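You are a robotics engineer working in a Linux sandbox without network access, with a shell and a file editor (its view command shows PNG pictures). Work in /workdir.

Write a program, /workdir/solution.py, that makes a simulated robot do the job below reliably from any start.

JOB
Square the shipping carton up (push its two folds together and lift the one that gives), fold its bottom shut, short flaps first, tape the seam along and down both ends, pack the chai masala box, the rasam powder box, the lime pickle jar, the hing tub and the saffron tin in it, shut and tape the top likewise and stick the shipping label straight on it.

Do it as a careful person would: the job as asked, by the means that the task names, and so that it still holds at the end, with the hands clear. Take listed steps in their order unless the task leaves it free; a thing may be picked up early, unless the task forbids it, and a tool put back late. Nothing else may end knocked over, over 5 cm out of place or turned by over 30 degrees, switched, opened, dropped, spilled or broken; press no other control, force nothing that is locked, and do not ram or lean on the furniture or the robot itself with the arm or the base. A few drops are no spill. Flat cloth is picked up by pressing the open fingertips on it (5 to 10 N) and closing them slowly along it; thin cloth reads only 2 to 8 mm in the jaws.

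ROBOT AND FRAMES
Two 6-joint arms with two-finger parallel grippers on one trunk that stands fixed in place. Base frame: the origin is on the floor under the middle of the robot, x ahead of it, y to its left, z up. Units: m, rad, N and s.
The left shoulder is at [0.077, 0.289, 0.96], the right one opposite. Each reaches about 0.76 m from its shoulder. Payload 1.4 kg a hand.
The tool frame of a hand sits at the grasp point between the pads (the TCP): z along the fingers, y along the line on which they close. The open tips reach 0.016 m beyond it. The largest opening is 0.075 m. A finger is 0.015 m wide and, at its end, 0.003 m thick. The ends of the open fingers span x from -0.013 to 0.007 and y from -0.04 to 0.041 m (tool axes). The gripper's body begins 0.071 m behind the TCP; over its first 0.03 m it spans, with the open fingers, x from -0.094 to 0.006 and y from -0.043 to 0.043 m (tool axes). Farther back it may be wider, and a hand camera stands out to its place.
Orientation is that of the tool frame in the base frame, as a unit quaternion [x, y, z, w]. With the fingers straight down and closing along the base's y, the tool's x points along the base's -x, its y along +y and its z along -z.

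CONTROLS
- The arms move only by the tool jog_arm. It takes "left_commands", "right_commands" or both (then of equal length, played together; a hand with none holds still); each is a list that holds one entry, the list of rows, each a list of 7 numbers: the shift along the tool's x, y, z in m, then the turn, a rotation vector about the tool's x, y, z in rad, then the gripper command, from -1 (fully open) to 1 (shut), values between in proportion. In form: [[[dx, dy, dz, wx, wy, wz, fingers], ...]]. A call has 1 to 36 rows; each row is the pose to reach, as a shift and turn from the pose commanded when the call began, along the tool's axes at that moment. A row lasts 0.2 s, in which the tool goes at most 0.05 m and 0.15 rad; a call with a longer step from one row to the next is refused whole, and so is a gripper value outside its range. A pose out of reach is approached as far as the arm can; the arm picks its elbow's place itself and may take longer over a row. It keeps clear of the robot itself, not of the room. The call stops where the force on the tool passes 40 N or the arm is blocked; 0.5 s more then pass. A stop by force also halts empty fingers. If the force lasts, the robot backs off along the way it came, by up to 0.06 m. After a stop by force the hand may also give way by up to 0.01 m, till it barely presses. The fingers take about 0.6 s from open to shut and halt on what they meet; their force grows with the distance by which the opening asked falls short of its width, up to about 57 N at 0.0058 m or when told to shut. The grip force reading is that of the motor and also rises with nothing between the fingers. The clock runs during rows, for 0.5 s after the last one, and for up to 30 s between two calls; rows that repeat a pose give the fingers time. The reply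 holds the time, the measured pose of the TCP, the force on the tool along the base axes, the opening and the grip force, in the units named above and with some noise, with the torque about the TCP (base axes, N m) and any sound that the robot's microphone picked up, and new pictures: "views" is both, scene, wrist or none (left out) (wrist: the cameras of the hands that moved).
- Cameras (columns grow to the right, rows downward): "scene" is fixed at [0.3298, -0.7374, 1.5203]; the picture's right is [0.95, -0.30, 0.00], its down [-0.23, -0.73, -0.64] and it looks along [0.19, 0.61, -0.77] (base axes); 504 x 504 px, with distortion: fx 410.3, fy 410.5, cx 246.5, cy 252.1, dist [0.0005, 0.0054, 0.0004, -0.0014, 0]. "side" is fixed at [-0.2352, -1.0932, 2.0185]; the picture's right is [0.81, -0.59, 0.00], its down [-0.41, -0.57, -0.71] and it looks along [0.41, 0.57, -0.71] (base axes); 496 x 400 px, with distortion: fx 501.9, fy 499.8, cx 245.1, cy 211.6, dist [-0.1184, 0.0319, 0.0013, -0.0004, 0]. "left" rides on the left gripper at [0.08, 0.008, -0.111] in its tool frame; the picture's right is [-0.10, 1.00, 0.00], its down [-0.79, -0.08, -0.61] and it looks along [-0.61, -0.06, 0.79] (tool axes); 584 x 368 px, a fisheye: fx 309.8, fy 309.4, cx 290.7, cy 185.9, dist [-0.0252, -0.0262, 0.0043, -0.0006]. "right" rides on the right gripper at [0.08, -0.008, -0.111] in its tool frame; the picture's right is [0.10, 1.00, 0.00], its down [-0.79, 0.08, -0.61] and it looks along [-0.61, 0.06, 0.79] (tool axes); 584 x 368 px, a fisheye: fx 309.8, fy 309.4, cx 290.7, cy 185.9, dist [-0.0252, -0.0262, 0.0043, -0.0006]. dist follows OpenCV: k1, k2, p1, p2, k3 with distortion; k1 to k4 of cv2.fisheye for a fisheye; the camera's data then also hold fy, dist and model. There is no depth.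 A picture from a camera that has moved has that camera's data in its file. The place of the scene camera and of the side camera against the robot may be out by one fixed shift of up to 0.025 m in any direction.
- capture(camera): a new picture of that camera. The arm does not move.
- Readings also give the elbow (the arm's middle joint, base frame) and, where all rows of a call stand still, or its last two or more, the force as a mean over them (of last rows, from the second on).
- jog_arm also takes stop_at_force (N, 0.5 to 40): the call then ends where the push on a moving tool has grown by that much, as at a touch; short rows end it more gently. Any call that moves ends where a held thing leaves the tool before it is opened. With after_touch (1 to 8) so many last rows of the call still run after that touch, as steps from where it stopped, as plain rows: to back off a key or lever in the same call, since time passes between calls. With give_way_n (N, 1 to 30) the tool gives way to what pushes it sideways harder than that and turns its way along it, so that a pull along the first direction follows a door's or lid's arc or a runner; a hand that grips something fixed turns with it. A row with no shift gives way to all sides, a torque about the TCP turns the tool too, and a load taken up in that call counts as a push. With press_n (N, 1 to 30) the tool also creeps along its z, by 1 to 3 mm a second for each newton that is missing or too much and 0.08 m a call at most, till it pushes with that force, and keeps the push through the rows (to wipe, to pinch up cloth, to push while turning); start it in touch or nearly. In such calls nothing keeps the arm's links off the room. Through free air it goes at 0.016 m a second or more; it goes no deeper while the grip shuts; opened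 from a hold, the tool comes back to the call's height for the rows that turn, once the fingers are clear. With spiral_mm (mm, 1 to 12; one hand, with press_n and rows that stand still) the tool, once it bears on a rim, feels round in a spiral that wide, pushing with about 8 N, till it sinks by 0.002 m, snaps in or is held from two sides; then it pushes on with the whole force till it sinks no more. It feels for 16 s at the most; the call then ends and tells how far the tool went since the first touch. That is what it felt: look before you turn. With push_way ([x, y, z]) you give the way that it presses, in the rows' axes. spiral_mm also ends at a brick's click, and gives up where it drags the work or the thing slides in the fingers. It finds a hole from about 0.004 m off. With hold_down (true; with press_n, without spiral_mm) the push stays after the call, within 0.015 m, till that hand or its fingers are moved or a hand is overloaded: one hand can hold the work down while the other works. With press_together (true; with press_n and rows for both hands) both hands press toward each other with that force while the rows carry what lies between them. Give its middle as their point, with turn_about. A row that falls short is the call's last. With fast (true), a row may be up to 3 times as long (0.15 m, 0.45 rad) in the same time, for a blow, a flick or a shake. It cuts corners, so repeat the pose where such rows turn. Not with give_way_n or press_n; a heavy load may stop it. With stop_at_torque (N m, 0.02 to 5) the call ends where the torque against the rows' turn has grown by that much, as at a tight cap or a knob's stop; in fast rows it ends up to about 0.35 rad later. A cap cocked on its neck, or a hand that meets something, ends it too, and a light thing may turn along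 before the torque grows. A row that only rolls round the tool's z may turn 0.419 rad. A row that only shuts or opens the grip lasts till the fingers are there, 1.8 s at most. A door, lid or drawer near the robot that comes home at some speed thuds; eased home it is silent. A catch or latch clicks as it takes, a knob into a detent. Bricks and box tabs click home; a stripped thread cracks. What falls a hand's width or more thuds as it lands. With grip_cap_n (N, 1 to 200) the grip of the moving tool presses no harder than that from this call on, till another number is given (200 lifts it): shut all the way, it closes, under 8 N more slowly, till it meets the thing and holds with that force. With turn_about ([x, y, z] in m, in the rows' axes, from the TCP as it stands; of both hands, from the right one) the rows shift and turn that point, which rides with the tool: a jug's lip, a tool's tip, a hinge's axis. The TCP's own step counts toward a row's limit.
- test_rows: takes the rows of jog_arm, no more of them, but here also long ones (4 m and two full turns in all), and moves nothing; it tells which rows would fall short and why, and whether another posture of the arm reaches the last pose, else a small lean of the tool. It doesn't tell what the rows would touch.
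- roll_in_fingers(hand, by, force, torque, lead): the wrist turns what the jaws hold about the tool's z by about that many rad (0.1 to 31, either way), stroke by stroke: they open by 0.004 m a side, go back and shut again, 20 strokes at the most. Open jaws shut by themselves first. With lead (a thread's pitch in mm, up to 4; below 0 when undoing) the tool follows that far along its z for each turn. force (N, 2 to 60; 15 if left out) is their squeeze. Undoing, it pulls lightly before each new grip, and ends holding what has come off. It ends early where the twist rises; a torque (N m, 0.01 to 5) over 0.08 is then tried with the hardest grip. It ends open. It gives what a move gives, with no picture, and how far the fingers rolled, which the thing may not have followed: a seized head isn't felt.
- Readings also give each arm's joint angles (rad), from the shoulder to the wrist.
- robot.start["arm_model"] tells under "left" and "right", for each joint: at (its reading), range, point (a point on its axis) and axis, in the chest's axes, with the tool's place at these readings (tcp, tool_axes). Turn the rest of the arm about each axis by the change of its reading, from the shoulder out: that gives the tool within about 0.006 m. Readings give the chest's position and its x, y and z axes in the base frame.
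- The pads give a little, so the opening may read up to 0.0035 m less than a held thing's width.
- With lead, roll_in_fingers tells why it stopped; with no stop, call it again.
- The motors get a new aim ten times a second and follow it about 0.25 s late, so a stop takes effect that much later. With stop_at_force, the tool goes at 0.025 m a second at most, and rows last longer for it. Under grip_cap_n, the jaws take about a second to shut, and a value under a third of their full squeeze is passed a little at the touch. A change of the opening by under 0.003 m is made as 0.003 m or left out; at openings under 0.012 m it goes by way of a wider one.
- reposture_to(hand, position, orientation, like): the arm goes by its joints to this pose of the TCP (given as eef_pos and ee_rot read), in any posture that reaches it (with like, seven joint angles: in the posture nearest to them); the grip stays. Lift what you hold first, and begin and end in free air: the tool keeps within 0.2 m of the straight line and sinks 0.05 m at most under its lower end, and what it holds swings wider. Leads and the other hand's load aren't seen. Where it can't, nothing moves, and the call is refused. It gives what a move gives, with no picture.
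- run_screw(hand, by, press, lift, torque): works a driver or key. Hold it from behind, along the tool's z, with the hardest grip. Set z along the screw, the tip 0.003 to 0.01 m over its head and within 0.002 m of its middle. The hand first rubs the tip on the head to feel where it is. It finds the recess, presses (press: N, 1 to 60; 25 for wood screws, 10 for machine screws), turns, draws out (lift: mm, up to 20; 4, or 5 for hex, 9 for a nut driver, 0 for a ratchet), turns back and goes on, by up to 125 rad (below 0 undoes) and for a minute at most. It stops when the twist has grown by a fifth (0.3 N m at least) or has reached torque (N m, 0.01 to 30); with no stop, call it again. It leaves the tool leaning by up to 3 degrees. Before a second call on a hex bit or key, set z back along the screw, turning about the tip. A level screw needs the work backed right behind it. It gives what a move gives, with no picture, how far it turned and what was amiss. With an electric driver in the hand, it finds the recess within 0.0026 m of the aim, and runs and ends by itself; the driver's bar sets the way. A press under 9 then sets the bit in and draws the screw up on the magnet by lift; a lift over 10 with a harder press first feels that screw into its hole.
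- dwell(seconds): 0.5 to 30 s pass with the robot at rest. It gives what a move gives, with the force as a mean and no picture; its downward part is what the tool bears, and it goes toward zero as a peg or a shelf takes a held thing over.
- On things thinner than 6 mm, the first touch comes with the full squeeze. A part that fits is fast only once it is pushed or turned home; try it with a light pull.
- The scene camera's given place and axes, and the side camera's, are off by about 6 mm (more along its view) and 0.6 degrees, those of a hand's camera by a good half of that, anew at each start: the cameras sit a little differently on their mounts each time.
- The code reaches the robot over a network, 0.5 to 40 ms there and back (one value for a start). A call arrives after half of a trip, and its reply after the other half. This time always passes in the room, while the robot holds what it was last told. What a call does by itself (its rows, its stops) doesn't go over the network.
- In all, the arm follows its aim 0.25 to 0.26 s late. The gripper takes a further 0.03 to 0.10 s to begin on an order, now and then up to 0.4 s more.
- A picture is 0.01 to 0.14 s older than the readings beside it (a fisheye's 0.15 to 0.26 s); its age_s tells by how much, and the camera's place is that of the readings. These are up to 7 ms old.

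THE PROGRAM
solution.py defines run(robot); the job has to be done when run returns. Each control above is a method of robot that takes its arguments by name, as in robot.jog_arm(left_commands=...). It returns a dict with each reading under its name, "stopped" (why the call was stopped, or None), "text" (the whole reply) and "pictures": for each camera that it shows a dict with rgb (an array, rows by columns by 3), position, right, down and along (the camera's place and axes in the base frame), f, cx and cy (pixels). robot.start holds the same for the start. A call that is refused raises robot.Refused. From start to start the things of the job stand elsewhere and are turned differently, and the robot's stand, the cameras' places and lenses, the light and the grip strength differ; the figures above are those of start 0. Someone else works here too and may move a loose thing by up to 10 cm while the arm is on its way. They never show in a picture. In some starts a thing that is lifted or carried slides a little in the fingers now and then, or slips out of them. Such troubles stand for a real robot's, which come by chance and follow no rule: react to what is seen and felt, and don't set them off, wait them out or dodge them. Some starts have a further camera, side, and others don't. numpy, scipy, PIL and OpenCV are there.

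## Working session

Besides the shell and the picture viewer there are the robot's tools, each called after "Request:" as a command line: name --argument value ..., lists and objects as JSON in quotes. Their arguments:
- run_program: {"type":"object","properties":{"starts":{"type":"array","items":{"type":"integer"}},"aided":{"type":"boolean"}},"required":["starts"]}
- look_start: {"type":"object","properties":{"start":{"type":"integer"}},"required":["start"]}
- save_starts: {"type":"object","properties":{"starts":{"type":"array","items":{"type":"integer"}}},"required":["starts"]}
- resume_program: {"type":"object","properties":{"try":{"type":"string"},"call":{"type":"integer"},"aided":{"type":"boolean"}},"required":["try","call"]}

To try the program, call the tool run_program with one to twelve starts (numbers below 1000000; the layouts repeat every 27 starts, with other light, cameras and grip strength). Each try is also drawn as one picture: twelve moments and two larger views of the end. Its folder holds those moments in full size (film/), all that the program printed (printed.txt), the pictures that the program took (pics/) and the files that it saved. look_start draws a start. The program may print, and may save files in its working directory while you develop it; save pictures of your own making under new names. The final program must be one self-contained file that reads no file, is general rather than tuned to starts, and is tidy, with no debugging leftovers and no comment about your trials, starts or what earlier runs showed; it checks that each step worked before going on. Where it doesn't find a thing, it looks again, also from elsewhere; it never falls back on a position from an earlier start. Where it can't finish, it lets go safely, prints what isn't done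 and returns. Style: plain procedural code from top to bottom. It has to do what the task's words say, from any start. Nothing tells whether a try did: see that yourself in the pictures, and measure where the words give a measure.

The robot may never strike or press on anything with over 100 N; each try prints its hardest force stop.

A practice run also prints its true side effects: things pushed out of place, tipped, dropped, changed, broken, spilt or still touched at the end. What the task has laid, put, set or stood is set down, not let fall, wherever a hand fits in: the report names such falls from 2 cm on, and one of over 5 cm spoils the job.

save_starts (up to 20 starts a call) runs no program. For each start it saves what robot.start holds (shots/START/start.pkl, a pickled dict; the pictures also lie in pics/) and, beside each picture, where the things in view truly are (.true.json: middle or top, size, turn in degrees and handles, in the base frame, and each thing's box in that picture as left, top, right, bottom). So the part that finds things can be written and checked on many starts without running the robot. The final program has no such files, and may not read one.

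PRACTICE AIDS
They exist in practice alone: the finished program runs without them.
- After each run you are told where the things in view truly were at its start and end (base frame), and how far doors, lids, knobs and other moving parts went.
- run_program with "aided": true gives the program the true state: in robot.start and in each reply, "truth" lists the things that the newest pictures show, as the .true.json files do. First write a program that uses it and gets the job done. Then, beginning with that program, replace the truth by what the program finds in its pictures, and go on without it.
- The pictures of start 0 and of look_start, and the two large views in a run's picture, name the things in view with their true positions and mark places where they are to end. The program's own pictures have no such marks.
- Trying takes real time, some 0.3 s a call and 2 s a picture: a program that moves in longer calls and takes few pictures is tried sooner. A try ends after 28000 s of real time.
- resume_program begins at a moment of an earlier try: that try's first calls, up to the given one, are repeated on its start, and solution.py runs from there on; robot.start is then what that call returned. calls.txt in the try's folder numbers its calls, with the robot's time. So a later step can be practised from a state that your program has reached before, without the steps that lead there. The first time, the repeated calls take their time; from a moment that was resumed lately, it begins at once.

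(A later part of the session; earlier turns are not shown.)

View /workdir/runs/121_start31/film.png

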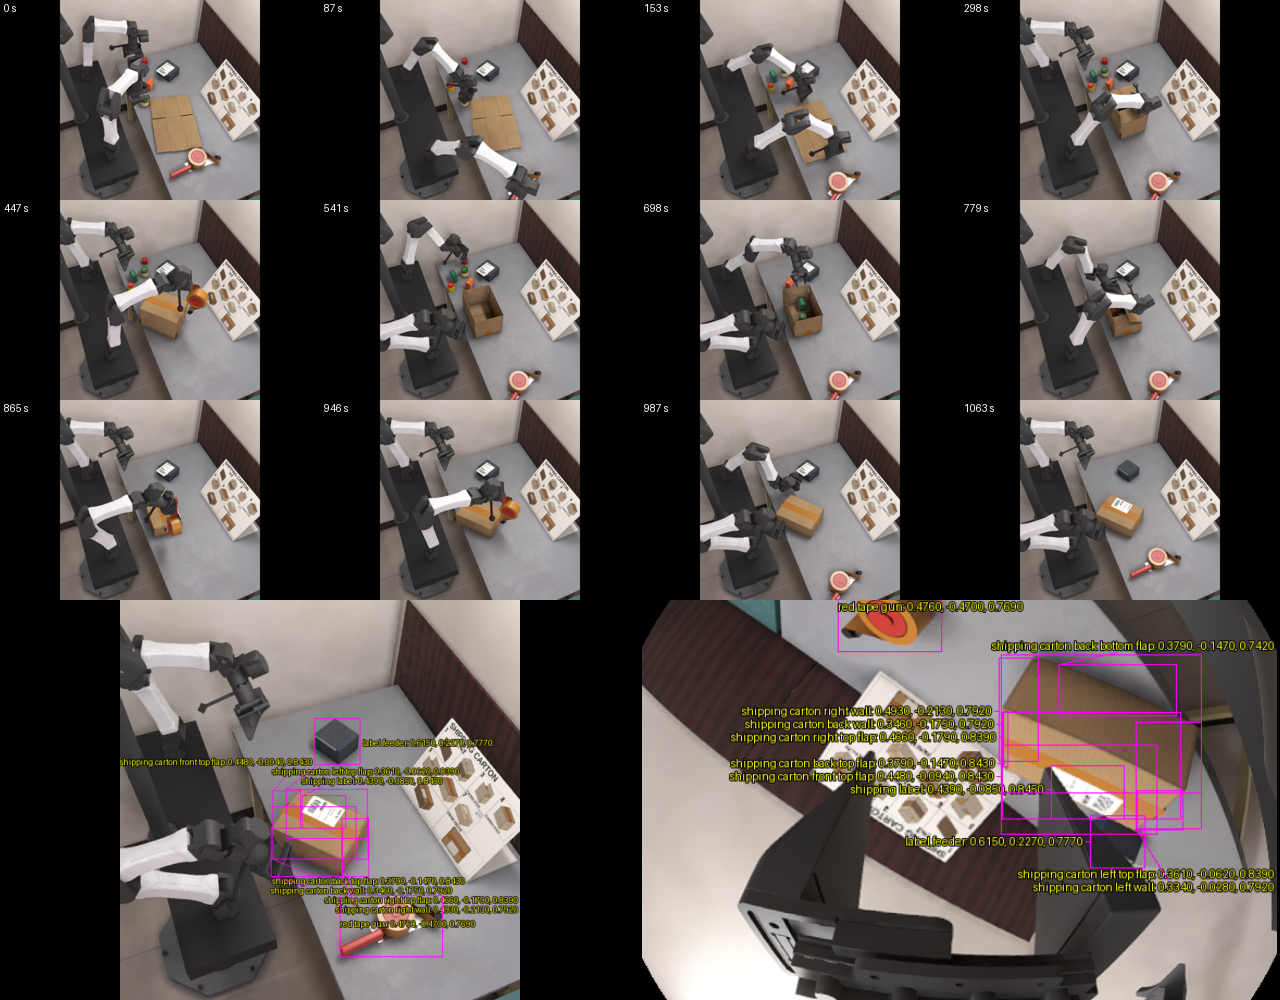

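```bash
cd /workdir; sed -n 1,44p src/geo.py; cat src/vision.py src/calib.py src/fold.py
```

```text
import math
import numpy as np
import cv2
from scipy.spatial.transform import Rotation as Rot

np.set_printoptions(precision=4, suppress=True, linewidth=160)  # dev
X, Y, Z = np.eye(3)
deg = math.radians


def V(*a):
    return np.array(a, float)


def unit(v):
    v = np.asarray(v, float)
    return v / np.linalg.norm(v)


def turned(v):
    return cv2.Rodrigues(np.asarray(v, float))[0]


def rot(axis, angle):
    return turned(unit(axis) * angle)


def rotvec(R):
    return Rot.from_matrix(R).as_rotvec()


def frame(z, y=None, x=None):
    z = unit(z)
    if y is None:
        y = np.cross(z, x)
    y = unit(y - z * (z @ y))
    return np.column_stack([np.cross(y, z), y, z])


DOWN = frame(-Z, Y)
LIM = np.array([[-2.583, 3.019], [-1.535, 2.059], [0.035, 3.054], [-1.535, 1.535], [0.035, 3.106], [-2.059, 2.059]])


def ik(hand, p, R):
from space import *
from scipy.ndimage import map_coordinates
from scipy.optimize import least_squares

LONG, WIDE, FLAP, CARD = 0.24, 0.17, 0.085, 0.004


def snap(name):
    """A new picture, with the balls of the white arm links (18) and of what the right hand holds, which hide things."""
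    ask(G.robot.capture, camera=name)
    arms = {h: np.column_stack(whole(h, joints(h))) for h in HANDS}
    return dict(view(name), arms=np.vstack([arms['left'][-9:], arms['right'][-9:], arms['right'][-12 - len(G.held['right']):-12]]))


def unhidden(cam):
    """One where a picture is not covered by the arms, else zero."""
    mask = np.ones(cam['rgb'].shape[:2], np.float32)
    for ball in cam.get('arms', ()):
        ray = ball[:3] - cam['p']
        if ray @ cam['R'][:, 2] > ball[3] + 0.03:
            rim = drum(0, 0, ball[3] * 1.1, 0, 0) @ frame(ray, cam['R'][:, 1]).T
            cv2.fillConvexPoly(mask, cv2.convexHull(np.clip(project(cam, ball[:3] + rim), -3e3, 3e3).astype(np.int32)), 0)
    return mask


def cuboid(x0, x1, y0, y1, z0, z1):
    return np.array([(x, y, z) for x in (x0, x1) for y in (y0, y1) for z in (z0, z1)])


def drum(x, y, r, z0, z1):
    return np.array([(x + r * math.cos(a), y + r * math.sin(a), z) for a in np.arange(16) * math.pi / 8 for z in (z0, z1)])


def placed(x, P):
    """Points of a thing that stands at x = (x, y, turn) on the table, or at x = (x, y, turn, height) above it."""
    return V(x[0], x[1], TABLE + sum(x[3:])) + np.asarray(P) @ rot(Z, x[2]).T


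def learn_cast(cam):
    """The camera's colour cast, taken from the grey table top."""
    P = np.array([[x, y, TABLE] for x in np.arange(0.34, 0.8, 0.01) for y in np.arange(-0.7, 0.36, 0.01)])
    px = project(cam, P)
    im = cv2.GaussianBlur(cam['rgb'].astype(np.float32), (0, 0), 1.5)
    px = px[in_view(cam, px, 5)].astype(int)
    c = np.log(im[px[:, 1], px[:, 0]] + 4)
    d = np.stack([c[:, 0] - c[:, 1], c[:, 2] - c[:, 1]], 1)[(c[:, 1] > math.log(80)) & (c[:, 1] < math.log(195))]
    d = d[(d[:, 0] - d[:, 1] < 0.33) & (np.abs(d) < 0.25).all(1)]
    m = np.median(d, 0)
    m = np.median(d[np.abs(d - m).max(1) < 0.05], 0)
    G.cast[cam['name']] = np.exp(-V(m[0], 0, m[1])).astype(np.float32)


def in_view(cam, px, border):
    H, W = cam['rgb'].shape[:2]
    return (px[..., 0] > border) & (px[..., 0] < W - 1 - border) & (px[..., 1] > border) & (px[..., 1] < H - 1 - border)


def brown(cam):
    """Adds white-balanced colour maps to a view; returns red minus blue, which is about zero on the table."""
    if 'brown' not in cam:
        im = cv2.GaussianBlur(cam['rgb'].astype(np.float32), (0, 0), 0.7) * G.cast[cam['name']]
        lg = np.log(im + 4)
        cam.update(im=im, brown=im[..., 0] - im[..., 2], rb=lg[..., 0] - lg[..., 2], rg=lg[..., 0] - lg[..., 1])
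    return cam['brown']


def is_card(rb, rg):
    return (rb > 0.32) & (rb < 0.9) & (rg > 0.09) & (rg < 0.36) & (rg < 0.62 * rb)


def sample(img, px):
    return map_coordinates(img, [px[..., 1], px[..., 0]], order=1, mode='nearest')


def flat_edges(m=(0.136, 0.132, 0.003, 0.003)):
    """Outline of the flat carton's upper face: points, edge directions, outward directions (x to the top, y to the left fold)."""
    lo, sh, g1, g2 = m
    def z(y):
        return 0.0139 - max(0.0, y - 0.035) * 0.035
    segs = []
    for s in (-1, 1):
        segs += [((s * lo, -0.205 + g1), (s * lo, 0.035 - g1), s * X), ((s * sh, 0.035 + g2), (s * sh, 0.205 - g2), s * X),
                 ((s * 0.053, -0.205 + g1), (s * lo, -0.205 + g1), -Y), ((s * 0.05, 0.205 - g2), (s * sh, 0.205 - g2), Y)]
    segs += [((-0.049, -0.205), (0.049, -0.205), -Y), ((-0.045, 0.205), (0.045, 0.205), Y)]
    P, D, N = [], [], []
    for (a, b, n), k in zip(segs, [14, 10, 6, 6] * 2 + [6, 6]):
        a, b = V(*a, z(a[1])), V(*b, z(b[1]))
        for t in (np.arange(k) + 0.5) / k:
            P.append(a + (b - a) * t)
            D.append(unit(b - a))
            N.append(n)
    return np.array(P), np.array(D), np.array(N)


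def find_edges(cam, P, D, N, reach):
    """Searches across each projected edge for the step from card to something else."""
    f = brown(cam)
    px = project(cam, P)
    t = project(cam, P + D * 0.002) - px
    n = np.stack([t[:, 1], -t[:, 0]], 1) / (np.linalg.norm(t, axis=1, keepdims=True) + 1e-9)
    n *= np.sign(((project(cam, P + N * 0.002) - px) * n).sum(1) + 1e-12)[:, None]
    s = np.arange(-reach - 4, reach + 4.01, 0.5)
    Q = px[:, None] + n[:, None] * s[None, :, None]
    v = sample(f, Q)
    g = v[:, :-4] - v[:, 4:]
    k = np.arange(8, len(s) - 8)
    inner, outer = Q[:, k - 6], Q[:, k + 8]
    rb, rg = sample(cam['rb'], inner), sample(cam['rg'], inner)
    card = is_card(rb, rg)
    score = g[:, k - 2] * card * (1 - 0.4 * np.abs(s[k]) / (reach + 1))
    best = score.argmax(1)
    i, j = np.arange(len(P)), k[best] - 2
    a, b, c = g[i, j - 1], g[i, j], g[i, j + 1]
    off = s[k[best]] + 0.25 * np.clip((a - c) / np.minimum(a - 2 * b + c, -1e-6), -2, 2)
    hit = px + n * off[:, None]
    inside = sample(f, hit - n * 3)
    far = sample(cam['im'][..., 1], hit + n * 7)
    ok = (score[i, best] > 0.2 * inside) & (inside > 18) & (far > 0.42 * sample(cam['im'][..., 1], hit - n * 3))
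    ok &= in_view(cam, hit, 4) & (((P - cam['p']) @ cam['R'][:, 2]) > 0.02)
    return ok, hit, n


def ground(x0, x1, y0, y1, z, cell):
    xs, ys = np.arange(x0, x1, cell), np.arange(y0, y1, cell)
    return np.stack([*np.meshgrid(xs, ys, indexing='ij'), np.full((len(xs), len(ys)), z)], -1)


def find_flat(cams):
    """Place (x, y, turn) of the flat carton from whole pictures, or None."""
    P = ground(0.1, 0.95, -0.7, 0.3, TABLE + 0.012, 0.005)
    vote = np.zeros(P.shape[:2], np.float32)
    for cam in cams:
        brown(cam)
        px = project(cam, P)
        rb, rg, g = sample(cam['rb'], px), sample(cam['rg'], px), sample(cam['im'][..., 1], px)
        vote += in_view(cam, px, 2) * (g > 60) * (is_card(rb, rg) * 1.0 - (np.abs(rb) < 0.15) * (g < 200))
    k = np.arange(-56, 57) * 0.005
    a, b = np.meshgrid(k, k, indexing='ij')
    best = (0, None)
    for t in np.radians(np.arange(-90, 90, 2)):
        u, v = np.abs(a * math.cos(t) + b * math.sin(t)), np.abs(b * math.cos(t) - a * math.sin(t))
        inner, outer = (u < 0.134) & (v < 0.204), (u < 0.164) & (v < 0.234)
        score = cv2.filter2D(vote, -1, (inner * 2.0 - outer).astype(np.float32) / outer.sum(), borderType=cv2.BORDER_CONSTANT)
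        i = np.unravel_index(score.argmax(), score.shape)
        if score[i] > best[0]:
            best = (score[i], V(*P[i][:2], t))
    return best[1] if best[0] > 0.35 * len(cams) else None


def slot_side(cam):
    """Positive if a sighting of the flat carton has the dark slots between the flaps on the side where the model has them."""
    def dark(y):
        P = np.array([[[s * u, y + d, 0.012] for d in np.arange(-0.01, 0.0101, 0.001)] for s in (-1, 1) for u in np.linspace(0.062, 0.122, 7)])
        px = project(dict(cam, p=cam['seen'][0], R=cam['seen'][1]), P)
        g, ok = sample(cam['im'][..., 1], px), is_card(sample(cam['rb'], px), sample(cam['rg'], px)) & in_view(cam, px, 2)
        return ((1 - g.min(1) / np.median(g, 1)) * (ok[:, 0] & ok[:, -1])).sum()
    return dark(0.035) - dark(-0.035)


def nudged(cam, x):
    return dict(cam, p=cam['p'] + x[:3], R=turned(x[3:6]) @ cam['R'])


def sight_flat(cam, flat, reaches=(36, 28, 18, 10, 5, 3)):
    """The camera's place in the flat carton's frame, with the root of its information matrix, or None."""
    brown(cam)
    P, D, N = flat_edges()
    A = rot(Z, flat[2])
    cam, x = dict(cam, p=A.T @ (cam['p'] - V(*flat[:2], TABLE)), R=A.T @ cam['R']), np.zeros(6)
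    for reach in reaches:
        ok, hit, n = find_edges(nudged(cam, x), P, D, N, reach)
        if ok.sum() < 25:
            return None
        fit = least_squares(lambda x: np.r_[((project(nudged(cam, x), P[ok]) - hit[ok]) * n[ok]).sum(1), x * reach / V(.2, .2, .2, 1, 1, 1)],
                            x, loss='cauchy', f_scale=max(0.4, reach / 8), max_nfev=12)
        x = fit.x
    good = np.abs(fit.fun[:-6]) < 1.0
    if good.sum() < 40 or good.mean() < 0.75:
        return None
    cam = nudged(cam, x)
    keep = np.nonzero(ok)[0][good]
    J = np.stack([((project(nudged(cam, e * 1e-5), P[keep]) - project(cam, P[keep])) * n[keep]).sum(1) / 1e-5 for e in np.eye(6)], 1)
    cov = np.linalg.inv(J.T @ J + np.eye(6)) * 1.5 ** 2 + np.diag(V(.0008, .0008, .0008, .002, .002, .002) ** 2)
    return cam['p'], cam['R'], np.linalg.cholesky(np.linalg.inv(cov)).T


def finger_tip(cams):
    """Picture place of the shut fingertips; only the gripper is dark in all of a hand's pictures."""
    g = np.percentile([c['rgb'][110:200, 250:335].astype(np.float32).mean(2) for c in cams], 70, axis=0)
    g = cv2.resize(g, None, fx=4, fy=4, interpolation=cv2.INTER_LINEAR)
    body = g < (np.median(g[300:, 140:200]) + np.median(g[:60])) / 2
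    n, lab = cv2.connectedComponents(body.astype(np.uint8))
    body = lab == np.bincount(lab[-1][lab[-1] > 0]).argmax()
    top = int(np.argmax(body.sum(1) >= 16))
    return V(250 + (np.nonzero(body[top + 6:top + 18])[1].mean() + 0.5) / 4 - 0.5, 110 + top / 4 - 0.5)


def adjust(shots, tips, flat):
    """Fits both arms' unknowns and the carton's place to the hand cameras' sightings of the flat carton."""
    def misfit(x):
        A, c = rot(Z, x[46]), V(x[44], x[45], TABLE)
        out = []
        for i, h in enumerate(HANDS):
            arm = x[22 * i:22 * i + 22]
            sag_of = np.r_[0, arm[6:10], 0]
            for s in shots:
                if s['name'] == h and s['seen']:
                    p, R = eye(h, *place_of(h, s['q'] + arm[:6] + sag_of * s['weight'] - BACKLASH * s['way'], arm), arm)
                    out.append(s['seen'][2] @ np.r_[A.T @ (p - c) - s['seen'][0], cv2.Rodrigues(A.T @ R @ s['seen'][1].T)[0].ravel()])
            p, R = eye(h, np.zeros(3), np.eye(3), arm)
            out.append((project(dict(tips[h][0], p=p, R=R), V(0.0055, 0, 0.016)) - tips[h][1]) / 1.0)
            out.append((arm - ARM_MEAN) / ARM_SPREAD)
            out.append((place_of(h, usual[h] + arm[:6] + sag_of * load[h], arm)[0] - fk(h, usual[h])[0]) / 0.005)
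        return np.concatenate(out)
    usual = {h: ik(h, root(h) * V(1, 0.5, 0) + V(0.36, 0, 0.85), lean(0, 15))[0] for h in HANDS}
    load = {h: weight(h, usual[h]) for h in HANDS}
    for s in shots:
        s['weight'] = weight(s['name'], s['q'])
    fit = least_squares(misfit, np.r_[G.arm['left'], G.arm['right'], flat], loss='soft_l1', f_scale=2.0, x_scale=np.r_[ARM_SPREAD, ARM_SPREAD, .01, .01, .02], max_nfev=10)
    G.arm = {'left': fit.x[:22], 'right': fit.x[22:44]}
    for s in shots:
        s['p'], s['R'] = eye(s['name'], *place_of(s['name'], s['q'] + unseen(s['name'], s['q'], s['way'], G.arm[s['name']])))
    return fit.x[44:], math.sqrt((fit.fun ** 2).mean())
from vision import *

# Poses (place, heading, tilt, roll) from which the hands look at the flat carton to calibrate the arms.
SURVEY = {'left': [(0.55, 0.1, 0.91, -20, 20, 30), (0.28, 0.12, 0.92, -30, 0, 90), (0.33, 0.17, 0.91, -110, 50, -10),
                   (0.55, 0.08, 0.99, -60, 70, 80), (0.42, 0.1, 0.94, -20, 70, 70), (0.47, 0.08, 0.92, -10, 60, 60),
                   (0.29, 0.03, 1.0, -90, 60, -70), (0.39, 0.16, 0.94, -100, 50, -110), (0.41, 0.08, 0.94, -110, 10, -120)],
          'right': [(0.33, -0.19, 0.91, -120, 10, -90), (0.46, -0.19, 1.06, 30, 50, 110), (0.31, -0.54, 0.91, 100, 10, 110),
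                    (0.5, -0.44, 0.91, 60, 50, 10), (0.33, -0.35, 0.91, 70, 50, 10), (0.29, -0.4, 0.98, 40, 0, -40),
                    (0.58, -0.31, 1.07, -20, 30, -110), (0.41, -0.39, 0.91, 10, 60, -60), (0.39, -0.39, 0.92, -30, 40, -70)]}
ASIDE = {'left': (V(0.3, 0.2, 1.0), lean(-20, 25)), 'right': (V(0.2, -0.2, 1.0), lean(30, 15))}


def locate_flat():
    """The flat carton as the fixed camera sees it; where it does not, it looks again with the hands drawn back."""
    for _ in range(3):
        flat = find_flat([snap('scene')])
        if flat is not None:
            return flat
        swing(ASIDE)
    raise Trouble('the flat carton is not to be seen')


def place_fixed(name, flat):
    """Corrects a fixed camera's place by its view of the flat carton."""
    cam = snap(name)
    seen = sight_flat(cam, flat)
    if seen:
        A, c = rot(Z, flat[2]), V(*flat[:2], TABLE)
        gap = np.r_[seen[0] - A.T @ (cam['p'] - c), rotvec(seen[1] @ cam['R'].T @ A)]
        W = seen[2].T @ seen[2]
        x = np.linalg.solve(W + np.diag(V(.015, .015, .015, .008, .008, .008) ** -2), W @ gap)
        log('   fixed', name, (A @ x[:3] * 1000).round(), np.degrees(x[3:]).round(1))  # dev
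        if np.linalg.norm(x[:3]) < 0.055:
            G.fixed[name] = (cam['p'] + A @ x[:3], turned(A @ x[3:]) @ cam['R'])


def calibrate():
    """Calibrates arms and cameras on the flat carton; returns the carton's place."""
    for name in G.r['pictures']:
        learn_cast(view(name))
    G.watchers = [name for name in G.r['pictures'] if name not in HANDS]
    flat = locate_flat()
    for _ in range(3):
        shots, before = [], flat
        for i in range(len(SURVEY['left'])):
            swing({h: (V(*SURVEY[h][i][:3]), lean(*SURVEY[h][i][3:])) for h in HANDS}, grip=1.0, hold=2, views='wrist')
            shots += [view(h) for h in HANDS]
        G.empty = {h: G.r[h + '_grasp_force'] for h in HANDS}
        swing(ASIDE)
        flat = locate_flat()
        log('   flat again', before, flat)  # dev
        if np.linalg.norm((flat - before)[:2]) < 0.018 and abs(math.cos(flat[2] - before[2])) > 0.995:
            break
    for _ in range(2):
        for s in shots:
            s['seen'] = sight_flat(s, flat)
        log('   slots', sum(slot_side(s) for s in shots if s['seen']))  # dev
        if sum(slot_side(s) for s in shots if s['seen']) > 0:
            break
        flat[2] += math.pi
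    own = {h: [s for s in shots if s['name'] == h] for h in HANDS}
    flat, rms = adjust(shots, {h: (own[h][0], finger_tip(own[h])) for h in HANDS}, flat)
    log('calibrated', flat, rms, [sum(s['seen'] is not None for s in own[h]) for h in HANDS], G.empty)  # dev
    G.spy.framed(flat)  # dev
    for h in HANDS:
        G.q[h] = joints(h)
    for name in G.watchers:
        place_fixed(name, flat)
    return flat
from erect import *

# The edge of the hand's body that is farthest from the fingers' axis, in the tool's frame.
BAR = V(-0.104, 0, -0.063)


def spot(box, v, u, z):
    """A point by the middle of a carton's rim: v across, u along it to the left, z up."""
    return box[0] + rot(Z, box[1]) @ V(v, u, z)


def flap_pose(box, name, tilt, off, bend, ahead=0.0, grip=1.0, down=0.0, skew=0.0, deep=0.055):
    """Fingers astride an upper flap, off from its middle toward the hand; the flap is bent inward, and the hand by some degrees more."""
    hinge, n, _ = sides(*box, skew)[name]
    axis = np.cross(n, Z)
    way = axis * np.sign(axis @ rot(Z, box[1]) @ (X if name in HANDS else -Y))
    R = rot(axis, deg(bend + ahead)) @ lean(math.degrees(math.atan2(way[1], way[0])), tilt)
    return (*tip(hinge - way * off + rot(axis, deg(bend)) @ Z * deep, R), grip, -Z * down)


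def pinch_flap(h, name, tilt, off, ahead=0.0, wide=-0.6, free=()):
    """Takes an upper flap between the fingers; returns the carton's place."""
    for _ in range(3):
        box, bend = (G.box.c, G.box.psi), G.box.flaps[name]

        def at(share, grip, **kw):
            return flap_pose(box, name, tilt, off, bend, ahead * share, grip, skew=G.box.skew, **kw)
        travel({h: at(1, wide, deep=0.115)}, grip=wide)
        go({h: [at(1, wide), at(0.7, 0.2), at(0.3, 0.7), at(0, 1.0), at(0, 1.0)]}, step=0.012, turn=0.08)
        if G.r[h + '_grasp_force'] < 30:
            fingers(h, 0.7)
            fingers(h, 1.0)
        log('   pinch', name, G.r[h + '_width'], G.r[h + '_grasp_force'], (lag(h) * 1000).round())  # dev
        if pinched(h) and G.r[h + '_width'] < 0.006:
            return box
        go({h: [at(0, wide), at(1, wide, deep=0.115)]}, step=0.015)
        see_box(h, free=(*free, name))
    raise Trouble(f'the {name} flap could not be taken')


def crease_short():
    """Bends the short flaps of the loose tube one by one; held down by them, it is pulled square and to its place."""
    for name, ahead, tilt in (('right', 0, 28), ('left', 15, 30)):
        c, _ = pinch_flap('right', name, tilt, 0.0, ahead, -1.0, ('skew',))
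        box, skew = (V(*G.work, c[2]), 0.0), G.box.skew

        def at(bend, ahead, share, **kw):
            return flap_pose(box, name, tilt, 0.0, bend, ahead, skew=skew * share, **kw)
        go({'right': [at(0, 0, 1, down=-1), at(0, 0, 1, down=3), at(5, 10, 0.8, down=5), at(20, 14, 0.4, down=6), at(35, 14, 0, down=6), at(45, 14, 0, down=6),
                      at(25, 0, 0, down=1), at(22, 0, 0, grip=0.0), at(22, 0, 0, grip=0.0, deep=0.125)]}, step=0.01, turn=0.08)
        set_box(c=box[0], psi=0.0, skew=0.0, **{name: 25})
        see_box(*HANDS, free=('skew', name))


def straighten():
    """Bends short flaps that lean into the open carton back upright."""
    for name, ahead in (('right', 0), ('left', 15)):
        for more in (0, 8):
            bend = G.box.flaps[name]
            if bend > 12:
                box = pinch_flap('right', name, 30, 0.0, ahead, -1.0)

                def at(bend, **kw):
                    return flap_pose(box, name, 30, 0.0, bend, **kw)
                go({'right': [at(bend, down=3), at(0, down=5), at(-0.8 * bend - more, down=5), at(0, down=1), at(0, grip=0.0), at(0, grip=0.0, deep=0.125)]}, step=0.01, turn=0.08)
                set_box(**{name: 0})
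                see_box(*HANDS, free=HANDS)


def short_pose(h, box, bend, torque=0.0, gap=0.0):
    """Shut fingertips that push a short flap inward."""
    A, s, a = rot(Z, box[1]), SIDE[h], deg(bend)
    n, up = V(0, s * math.cos(a), math.sin(a)), V(0, -s * math.sin(a), math.cos(a))
    R = A @ (lean(-90, 52) @ rot(X, deg(-8)) if h == 'left' else rot(Y, deg(-4)) @ lean(90, 42, 180))
    return (*tip(spot(box, *(V(0.007, s * LONG / 2, -CARD) + up * 0.057 + n * (0.006 + gap))), R), 1.0, -A @ n * torque / 0.057)


def bar_pose(box, up, u, v, tilt, down=0.0, back=2):
    """The right hand upside down, so that the edge of its body bears on flaps like a bar; at a tilt of 41 the fingertips are as low."""
    R = rot(Z, box[1]) @ rot(Y, deg(-back)) @ lean(90, tilt, 180)
    return spot(box, v, u, up) - R @ BAR, R, 1.0, -Z * down


def fold_short():
    """Folds both short flaps at once; in the end the right hand lies across them."""
    box, first = (G.box.c, G.box.psi), min(G.box.flaps[h] for h in HANDS)

    def at(*a, **kw):
        return {h: short_pose(h, box, *a, **kw) for h in HANDS}

    def bar(up, u, down=0.0):
        return bar_pose(box, up, u, -0.022, 42, down, 5)
    torque = 0.25 if first < 15 else 0.15
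    travel(at(first, gap=0.04), grip=1.0)
    together([at(first), at(first + 7, torque * 0.6), at(first + 17, torque), at(first + 30, torque), *(at(bend, 0.16) for bend in (60, 75, 90, 100) if bend > first + 30)], step=0.012)
    log('   short', *((lag(h) * 1000).round() for h in HANDS))  # dev
    go({'right': [at(80, 0.05)['right'], at(60)['right'], at(45, gap=0.02)['right'], bar(0.085, -0.19), bar(0.072, -0.08)]}, step=0.02)
    G.point['right'] = BAR
    settle('right')
    go({'right': [bar(0.047, -0.077), bar(0.025, -0.069, 1.5), bar(0.005, -0.064, 2.5), bar(-0.007, -0.063, 3)]}, step=0.008)
    log('   bar', (lag('right') * 1000).round())  # dev
    G.point['right'] = (BAR + Z * 0.016) / 2
    together([{'left': e['left'], 'right': bar(-0.007, -0.063, down)} for e, down in ((at(92, 0.1), 3.5), (at(80), 4.5), (at(60, gap=0.02), 4.5))], step=0.012)
    log('   bridge', (lag('right') * 1000).round())  # dev
    set_box(left=90, right=90)
    see_box('left')


def hold_pose(box, up, down=0.0, v=0.0):
    """The left hand's open fingertips, one on each long flap."""
    return (*tip(spot(box, v, 0.085, up), rot(Z, box[1]) @ lean(-90, 54)), -1.0, -Z * down)


def leave_flap():
    p, R = aim('left')
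    go({'left': [(p, R, 0.65, 0 * Z), (p, R), (p, R), (p + rot(Z, G.box.psi) @ V(0, 0.06, 0.012), R)]}, step=0.012)


def fold_far():
    """Bends the far flap over the short ones, which it then keeps down, and lets the right hand press it flat."""
    held = box = pinch_flap('left', 'far', 70, 0.09)

    def far(bend, ahead, down):
        return flap_pose(held, 'far', 70, 0.09, bend, ahead, down=down)

    def bar(up, v, down=0.0):
        return bar_pose(box, up, -0.085, v, 54, down)
    go({'left': [far(0, 0, 4), far(5, 6, 6), far(20, 8, 6), far(40, 5, 5)]}, step=0.01, turn=0.08)
    log('   far 40', (lag('left') * 1000).round())  # dev
    go({'right': [bar_pose(box, 0.03, -0.063, -0.022, 42, 0, 5), bar_pose(box, 0.085, -0.075, -0.022, 46, 0, 5)]}, step=0.012)
    G.point['right'] = BAR
    go({'left': [far(55, 2, 4), far(64, 0, 4)], 'right': [bar(0.085, 0), bar(0.07, 0.05)]}, step=0.01, turn=0.08)
    set_box(far=64)
    box = see_box(close=('right',))
    go({'right': [bar(0.055, 0.061)]}, step=0.012)
    settle('right')
    go({'right': [bar(0.035, 0.061, 1), bar(0.028, 0.06, 3)]}, step=0.012)
    leave_flap()
    go({'right': [bar(0.012, 0.057, 5), bar(0.002, 0.056, 7), bar(0.002, 0.056, 10), bar(0.002, 0.056, 13)]}, step=0.008)
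    log('   far shut', (lag('right') * 1000).round())  # dev
    set_box(far=90)
    see_box('left', close=('right',))


def fold_near():
    """Creases the near flap and sweeps it flat; in the end the left hand holds both long flaps down."""
    box = pinch_flap('left', 'near', 78, 0.09)

    def near(bend, ahead, down):
        return flap_pose(box, 'near', 78, 0.09, bend, ahead, down=down)

    def sweeping(bend, down):
        return hold_pose(box, 0.003 + 0.055 * math.cos(deg(bend)), down, 0.055 * math.sin(deg(bend)) - 0.05)
    go({'left': [near(5, 6, 3), near(20, 8, 4), near(50, 5, 4), near(64, 0, 4), near(40, 0, 0)]}, step=0.01, turn=0.08)
    leave_flap()
    set_box(near=35)
    travel({'left': hold_pose(box, 0.11, 0, -0.042)}, grip=-1.0)
    go({'left': [sweeping(*e) for e in ((10, 0), (30, 0), (45, 1), (60, 2), (75, 3), (90, 4), (90, 8), (90, 12))]}, step=0.01)
    log('   held', (lag('left') * 1000).round())  # dev
    p, R = aim('right')
    go({'right': [(p, R, 1.0, -Z * 5), (p + Z * 0.01, R, 1.0, 0 * Z), (p + Z * 0.08, R)]}, step=0.012)
    unload('right')
    set_box(near=90)
    see_box('right')
    if lag('left')[2] > 0.008:
        raise Trouble('the long flaps are not down')
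```

```bash
cd /workdir && cp -r src bak/src_122 && wc -l src/* && cat tools/build.py && cat src/head.txt
```

```text
      0 src/__pycache__
     69 src/calib.py
    148 src/carton.py
    239 src/erect.py
    168 src/fold.py
    108 src/geo.py
    335 src/handling.py
     97 src/harness.py
      1 src/head.txt
     86 src/job.py
      0 src/joints.log
    320 src/motion.py
    153 src/pack.py
     72 src/scene.py
    255 src/seal.py
    132 src/space.py
    241 src/things.py
    223 src/vision.py
   2647 totalwc: src/__pycache__: Is a directory
```

```bash
cd /workdir && cat src/pack.py src/job.py
```

```text
from seal import *

# Places in the carton, in the order they are filled: across, along it by the hand's tilt, and the goods that go there.
FAR_END, MIDDLE = {45: -0.089, 41: -0.087, 49: -0.09}, {30: -0.031, 26: -0.028, 34: -0.033, 38: -0.035}
NEAR_END = {8: 0.08, 13: 0.08, 18: 0.078, 24: 0.07, 30: 0.062}
SMALL, BOXES = ('saffron tin', 'hing tub'), ('chai masala box', 'rasam powder box')
SLOTS = [(0.029, FAR_END, SMALL), (-0.031, FAR_END, SMALL), (-0.002, MIDDLE, ('lime pickle jar',)), (0.034, NEAR_END, BOXES), (-0.025, NEAR_END, BOXES)]


def way_in(name, tilt, slot):
    """The left hand's way down into the open carton with one of the goods; slot is (across, along, the hand's turn, its sideways lean)."""
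    v, u, turn, side = slot
    A, turn = rot(Z, G.box.psi), turn + math.degrees(G.box.psi) - 90
    B = rot(A @ Y, -deg(side))
    p, R = V(*G.box.c[:2], TABLE + 0.013) + A @ V(v, u, 0) + B @ grip_point(name, tilt), B @ lean(turn, tilt)
    middle = A @ V(0.04 * deg(side) - 0.6 * v, np.clip(u - 0.02 * (abs(u) < 0.05), -0.07, 0.06) - u, 0)

    def steep(p):
        return p, lean(turn, next((t for t in range(tilt, 76, 2) if solve('left', p, lean(turn, t))[1] > 0.2), 76))
    return [steep(p + middle + Z * 0.2), steep(p + middle + Z * 0.11), (p + middle * 0.7 + Z * 0.05, R), (p, R)]


def roomiest(name, tilt, v, u):
    """The slot near a place in the carton that leaves the hand and what it holds the most room and reach: (crowding, slot)."""
    load, near = good_balls(name, np.zeros(3), 0, tilt), [b for n, b in G.blocks.items() if n not in ('table', name)]

    def crowding(slot):
        spare = []
        for p, R in way_in(name, tilt, slot)[1:]:
            q, margin = solve('left', p, R)
            P, r = balls('left', q, GOODS[name][1] + 0.012)
            P, r = np.vstack([P, p + load[:, :3] @ R.T]), np.r_[r, load[:, 3]]
            spare.append([(margin - 0.1) * 0.08, *(gaps(P, r, [b]).min() for b in near)])
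        return np.exp(-np.min(spare, 0) / 0.005).sum() + 0.1 * (((slot - (v, u, 0, 0)) / (0.006, 0.005, 20, 10)) ** 2).sum()
    slot = V(v, u, 0, 0)
    least = crowding(slot)
    for size in (2, 2, 1, 1):
        for step in np.vstack([np.diag(V(0.002, 0.002, 3, 2) * size * sign) for sign in (1, -1)]):
            while abs(slot[3] + step[3]) <= 8 and (less := crowding(slot + step)) < least:
                slot, least = slot + step, less
    return least, slot


def pack_one(name, v, tilts):
    """Puts one of the goods at a place in the carton; returns whether it could be taken for that."""
    slots = {tilt: roomiest(name, tilt, v, u) for tilt, u in tilts.items()}

    def choose(x):
        grasp = min(grasps(name, x, tilts, True), key=lambda g: slots[g[2]][0] + math.exp(-1 - g[0] / 0.005), default=None)
        if grasp: log('   slot', name, round(slots[grasp[2]][0], 2), (slots[grasp[2]][1] * (1e3, 1e3, 1, 1)).round(), np.round(grasp, 3))  # dev
        return grasp

    def ways():
        way = way_in(name, G.carried[2], slots[G.carried[2]][1])
        return way, way[-2::-1]
    return bring(name, choose, ways)


def pack():
    """Packs the goods, the far end of the carton first."""
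    left, G.needed = list(GOODS), np.zeros((0, 4))
    for v, tilts, kinds in SLOTS:
        recheck(left)
        names, moved = [name for name in kinds if name in left], []
        while not (done := next((name for name in names if pack_one(name, v, tilts)), None)):
            others = sorted(set(left) - set(names), key=lambda name: np.linalg.norm((G.at[name] - G.at[names[0]])[:2]))
            moved.append(next((name for name in names + others if name not in moved and park(name, tilts if name in names else ())), None))
            if moved[-1] is None:
                raise Trouble(f'the {names[0]} cannot be reached')
        left.remove(done)
        see_box('right')
    for name in GOODS:
        del G.blocks[name]


def laying_pose(way, u, z, tilt=72, grip=1.0):
    """The left hand's pose with the label's free end over the far long flap; way is (turn against the label, tilt, roll) of its pinch."""
    return tip(spot((G.box.c, G.box.psi), 0.042, u, z), lean(math.degrees(G.box.psi) - 90 + way[0], tilt, way[2]), grip)


def take_label():
    """Pinches the label's free end and draws it off the feeder; returns the way it is held."""
    for _ in range(4):
        x = G.at['label']

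        def at(way, back, up, grip=1.0):
            return tip(placed(x, V(-0.037 - 0.012 * abs(math.sin(deg(way[0]))) - back, 0, 0.075 + up)), lean(math.degrees(x[2]) + way[0], *way[1:]), grip)

        def ease(way):
            poses = [at(way, 0, 0), at(way, 0.05, 0), at(way, 0.09, 0.09), laying_pose(way, 0.02, 0.085, 76), laying_pose(way, 0.14, 0.04)]
            return min(0.012, merit('left', poses, ('feeder', 'label'), (), 0.036)) - 1.2e-4 * abs(way[0]) - 4e-4 * abs(way[1] - 78)
        way = max(((twist, tilt, roll) for twist in (0, -15, -30, -45) for tilt in (78, 70, 62) for roll in (90, -90)), key=ease)
        travel({'left': at(way, 0.05, 0.004)}, grip=0.0)
        settle('left')
        seen = find_label([snap(n) for n in ('left', *G.watchers)], (x[0] - 0.02, x[0] + 0.02, x[1] - 0.02, x[1] + 0.02))
        if seen is not None and np.linalg.norm((seen - x)[:2]) < 0.02:
            go({'left': [at(way, 0, 0, 0.0)]}, step=0.008)
            settle('left')
            fingers('left', 0.5)
            fingers('left', 1.0)
            log('   pinch label', way, G.r['left_width'], G.r['left_grasp_force'])  # dev
            if pinched('left'):
                go({'left': [at(way, 0.02, 0.012)]}, step=0.005)
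                go({'left': [at(way, 0.06, 0.04), at(way, 0.09, 0.09)]}, step=0.01)
                del G.blocks['label']
                return way
            go({'left': [at(way, 0, 0, 0.0), at(way, 0.05, 0.004, 0.0)]}, step=0.012)
        find('label')
    raise Trouble('the label could not be taken')


def check_label():
    """Looks whether the label lies straight on the carton."""
    box = see_box(*HANDS)

    def shape(x):
        return {'white / card tape': [spot(box, x[0], x[1], 0.003) + cuboid(-0.038, 0.038, -0.057, 0.057, 0, 0) @ rot(Z, box[1] + x[2]).T]}
    x, pure, full = match(G.cams, shape, (0.042, 0, 0), (0.01, 0.01, 0.08))
    log('   label seen', (x[:2] * 1000).round(), round(math.degrees(x[2]), 1), pure, full)  # dev
    G.spy.label()  # dev
    if pure < 0.7 or full < 0.35 or abs(x[2]) > deg(12):
        raise Trouble('the label does not lie straight on the carton')


def stick_label():
    """Lays the label lengthwise on the far long flap and dabs it down."""
    see_box(*HANDS)
    find('label')
    way = take_label()
    box = see_box('right')

    def at(*a, **kw):
        return laying_pose(way, *a, **kw)

    def dab(u, z, down=0.0, v=0.042):
        return (*tip(spot(box, v, u, z), rot(Z, box[1]) @ lean(-10, 25, -80)), 1.0, -Z * down)
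    G.held['left'] = np.array([(0, 0.05 * np.sign(way[2]), 0.09, 0.04)])
    travel({'left': at(0.05, 0.1, 76)})
    unload('left')
    go({'left': [at(0.02, 0.085, 76)]}, step=0.015)
    settle('left')
    go({'left': [at(0.02, 0.055, 76), at(0.028, 0.04, 76), at(0.035, 0.022, 74), at(0.037, 0.01)]}, step=0.008)
    travel({'right': dab(-0.04, 0.05)}, grip=1.0)
    settle('right')
    go({'right': [dab(-0.04, 0.002), dab(-0.04, 0.002, 8), dab(-0.04, 0.002, 8)]}, step=0.008)
    go({'left': [at(0.037, 0.012, grip=0.75)] * 3 + [at(0.055, 0.014, grip=0.75), at(0.08, 0.018, grip=0.75)]}, step=0.005)
    go({'left': [at(0.14, 0.04, grip=0.75)]}, step=0.015)
    go({'right': [dab(-0.04, 0.002, 3), dab(-0.04, 0.02)]})
    travel({'left': LOOKOUT['left']}, grip=-1.0)
    for u in (-0.015, 0.015, 0.042):
        go({'right': [dab(u, 0.02), dab(u, 0.002), dab(u, 0.002, 7), dab(u, 0.002, 7), dab(u, 0.002, 2), dab(u, 0.02)]}, step=0.012)
    go({'right': [dab(0.042, 0.06)]})
    check_label()
from pack import *


def work_zone(work):
    """The room that the standing carton and the left hand need round a place."""
    c = V(*work, TABLE + 2 * RIM)
    poses = [clamp_pose('left', V(work[0] + dx, work[1], TABLE + z), 0.0, turn, 0.03) for dx, z, turn in ((-0.026, 0.1, 0), (0.035, 0.087, 85))]
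    poses += [end_pose((c, deg(turn)), 0, 0.03) for turn in (0, 25, 48)]
    return room_for(poses, np.array([spot((c, deg(turn)), v, u, -0.07) for turn in (-5, 10, 25, 40, 52) for v in np.linspace(-0.085, 0.085, 5) for u in np.linspace(-0.12, 0.12, 7)]))


def choose_places():
    """Where the carton is opened, where its bottom is shut and where it is packed, clear of the label feeder, and where the gun waits."""
    def clear(zone, enough):
        return min(enough, gaps(zone[:, :3], zone[:, 3], [G.blocks['feeder'], G.blocks['label']]).min())

    def rack_ease(x):
        return min(gun_ease(x, WORK_GRASP), gun_ease(x, gun_grasp(15, False)), x[1] - G.table[2] - 0.08, G.bench[1] - 0.335 - x[1])
    benches = [V(max(x, G.table[0] + 0.115), y) for y in np.arange(-0.22, -0.321, -0.02) for x in (0.47, 0.445, 0.42)]
    G.bench = max(benches, key=lambda place: clear(opening(V(*place, 0))[1], 0.018))
    works = [V(max(x, G.table[0] + 0.105), y) for y in np.arange(-0.14, -0.181, -0.01) for x in (0.44, 0.425, 0.41)]
    G.work = max(works, key=lambda place: clear(work_zone(place), 0.005))
    nearer = [V(max(x, G.table[0] + 0.105), y) for y in np.arange(-0.115, -0.176, -0.01) for x in (0.428, 0.412)]
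    G.packing = max(nearer, key=lambda place: clear(work_zone(place), 0.008))
    log('   clear', clear(opening(V(*G.bench, 0))[1], 1), clear(work_zone(G.work), 1))  # dev
    G.rack = max((V(x, y, deg(turn)) for y in (-0.61, -0.63, -0.59, -0.65, -0.67) for x in (0.46, 0.43) for turn in (30, 25)), key=rack_ease)
    log('   places', G.bench, G.work, G.packing, G.rack, np.round(G.table, 3))  # dev


def prepare():
    """Calibrates, looks round, and clears the gun and the goods out of the way, also those that would stand behind the carton."""
    G.flat = calibrate()
    G.blocks['carton'] = block((*G.flat[:2], TABLE + 0.007), G.flat[2], (0.272, 0.41, 0.014))
    survey()
    choose_places()
    G.home = move_gun(G.rack)
    clear_away(np.vstack([work_zone(G.work), work_zone(G.packing)]))
    for name in GOODS:
        if G.at[name][0] > 0.6 and G.at[name][1] < 0.03:
            park(name)


def shut_bottom():
    crease_short()
    fold_short()
    fold_far()
    fold_near()


def shut_top():
    see_box(*HANDS)
    fold_short()
    fold_far()
    fold_near()


def tidy():
    if G.home is not None:
        move_gun(G.home)
    travel(LOOKOUT, grip=-1.0)


STEPS = [('clearing the table', prepare), ('squaring the carton up', square_up), ('standing it up', stand_up), ('folding its bottom shut', shut_bottom),
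         ('taping the bottom', seal), ('turning it over', flip), ('packing', pack), ('folding its top shut', shut_top),
         ('taping the top', seal), ('sticking the label on', stick_label), ('putting the tape gun back', tidy)]


def let_go():
    """Ends all pushing, sets down what the hands carry, puts the gun back and draws the hands clear."""
    for step in (lambda: leave('right'), lambda: leave('left'), lambda: G.load['right'] and lay_gun(G.rack), set_aside, tidy):
        try:
            step()
        except Exception as trouble:
            print(f'While letting go: {trouble}.')


def run(robot):
    begin(robot)
    for i, (name, step) in enumerate(STEPS):
        try:
            step()
        except Exception as trouble:
            print(f'Stopped while {name}: {trouble}. Not done: {", ".join(name for name, _ in STEPS[i:])}.')
            let_go()
            return
    print('The carton is packed, taped and labelled.')
```

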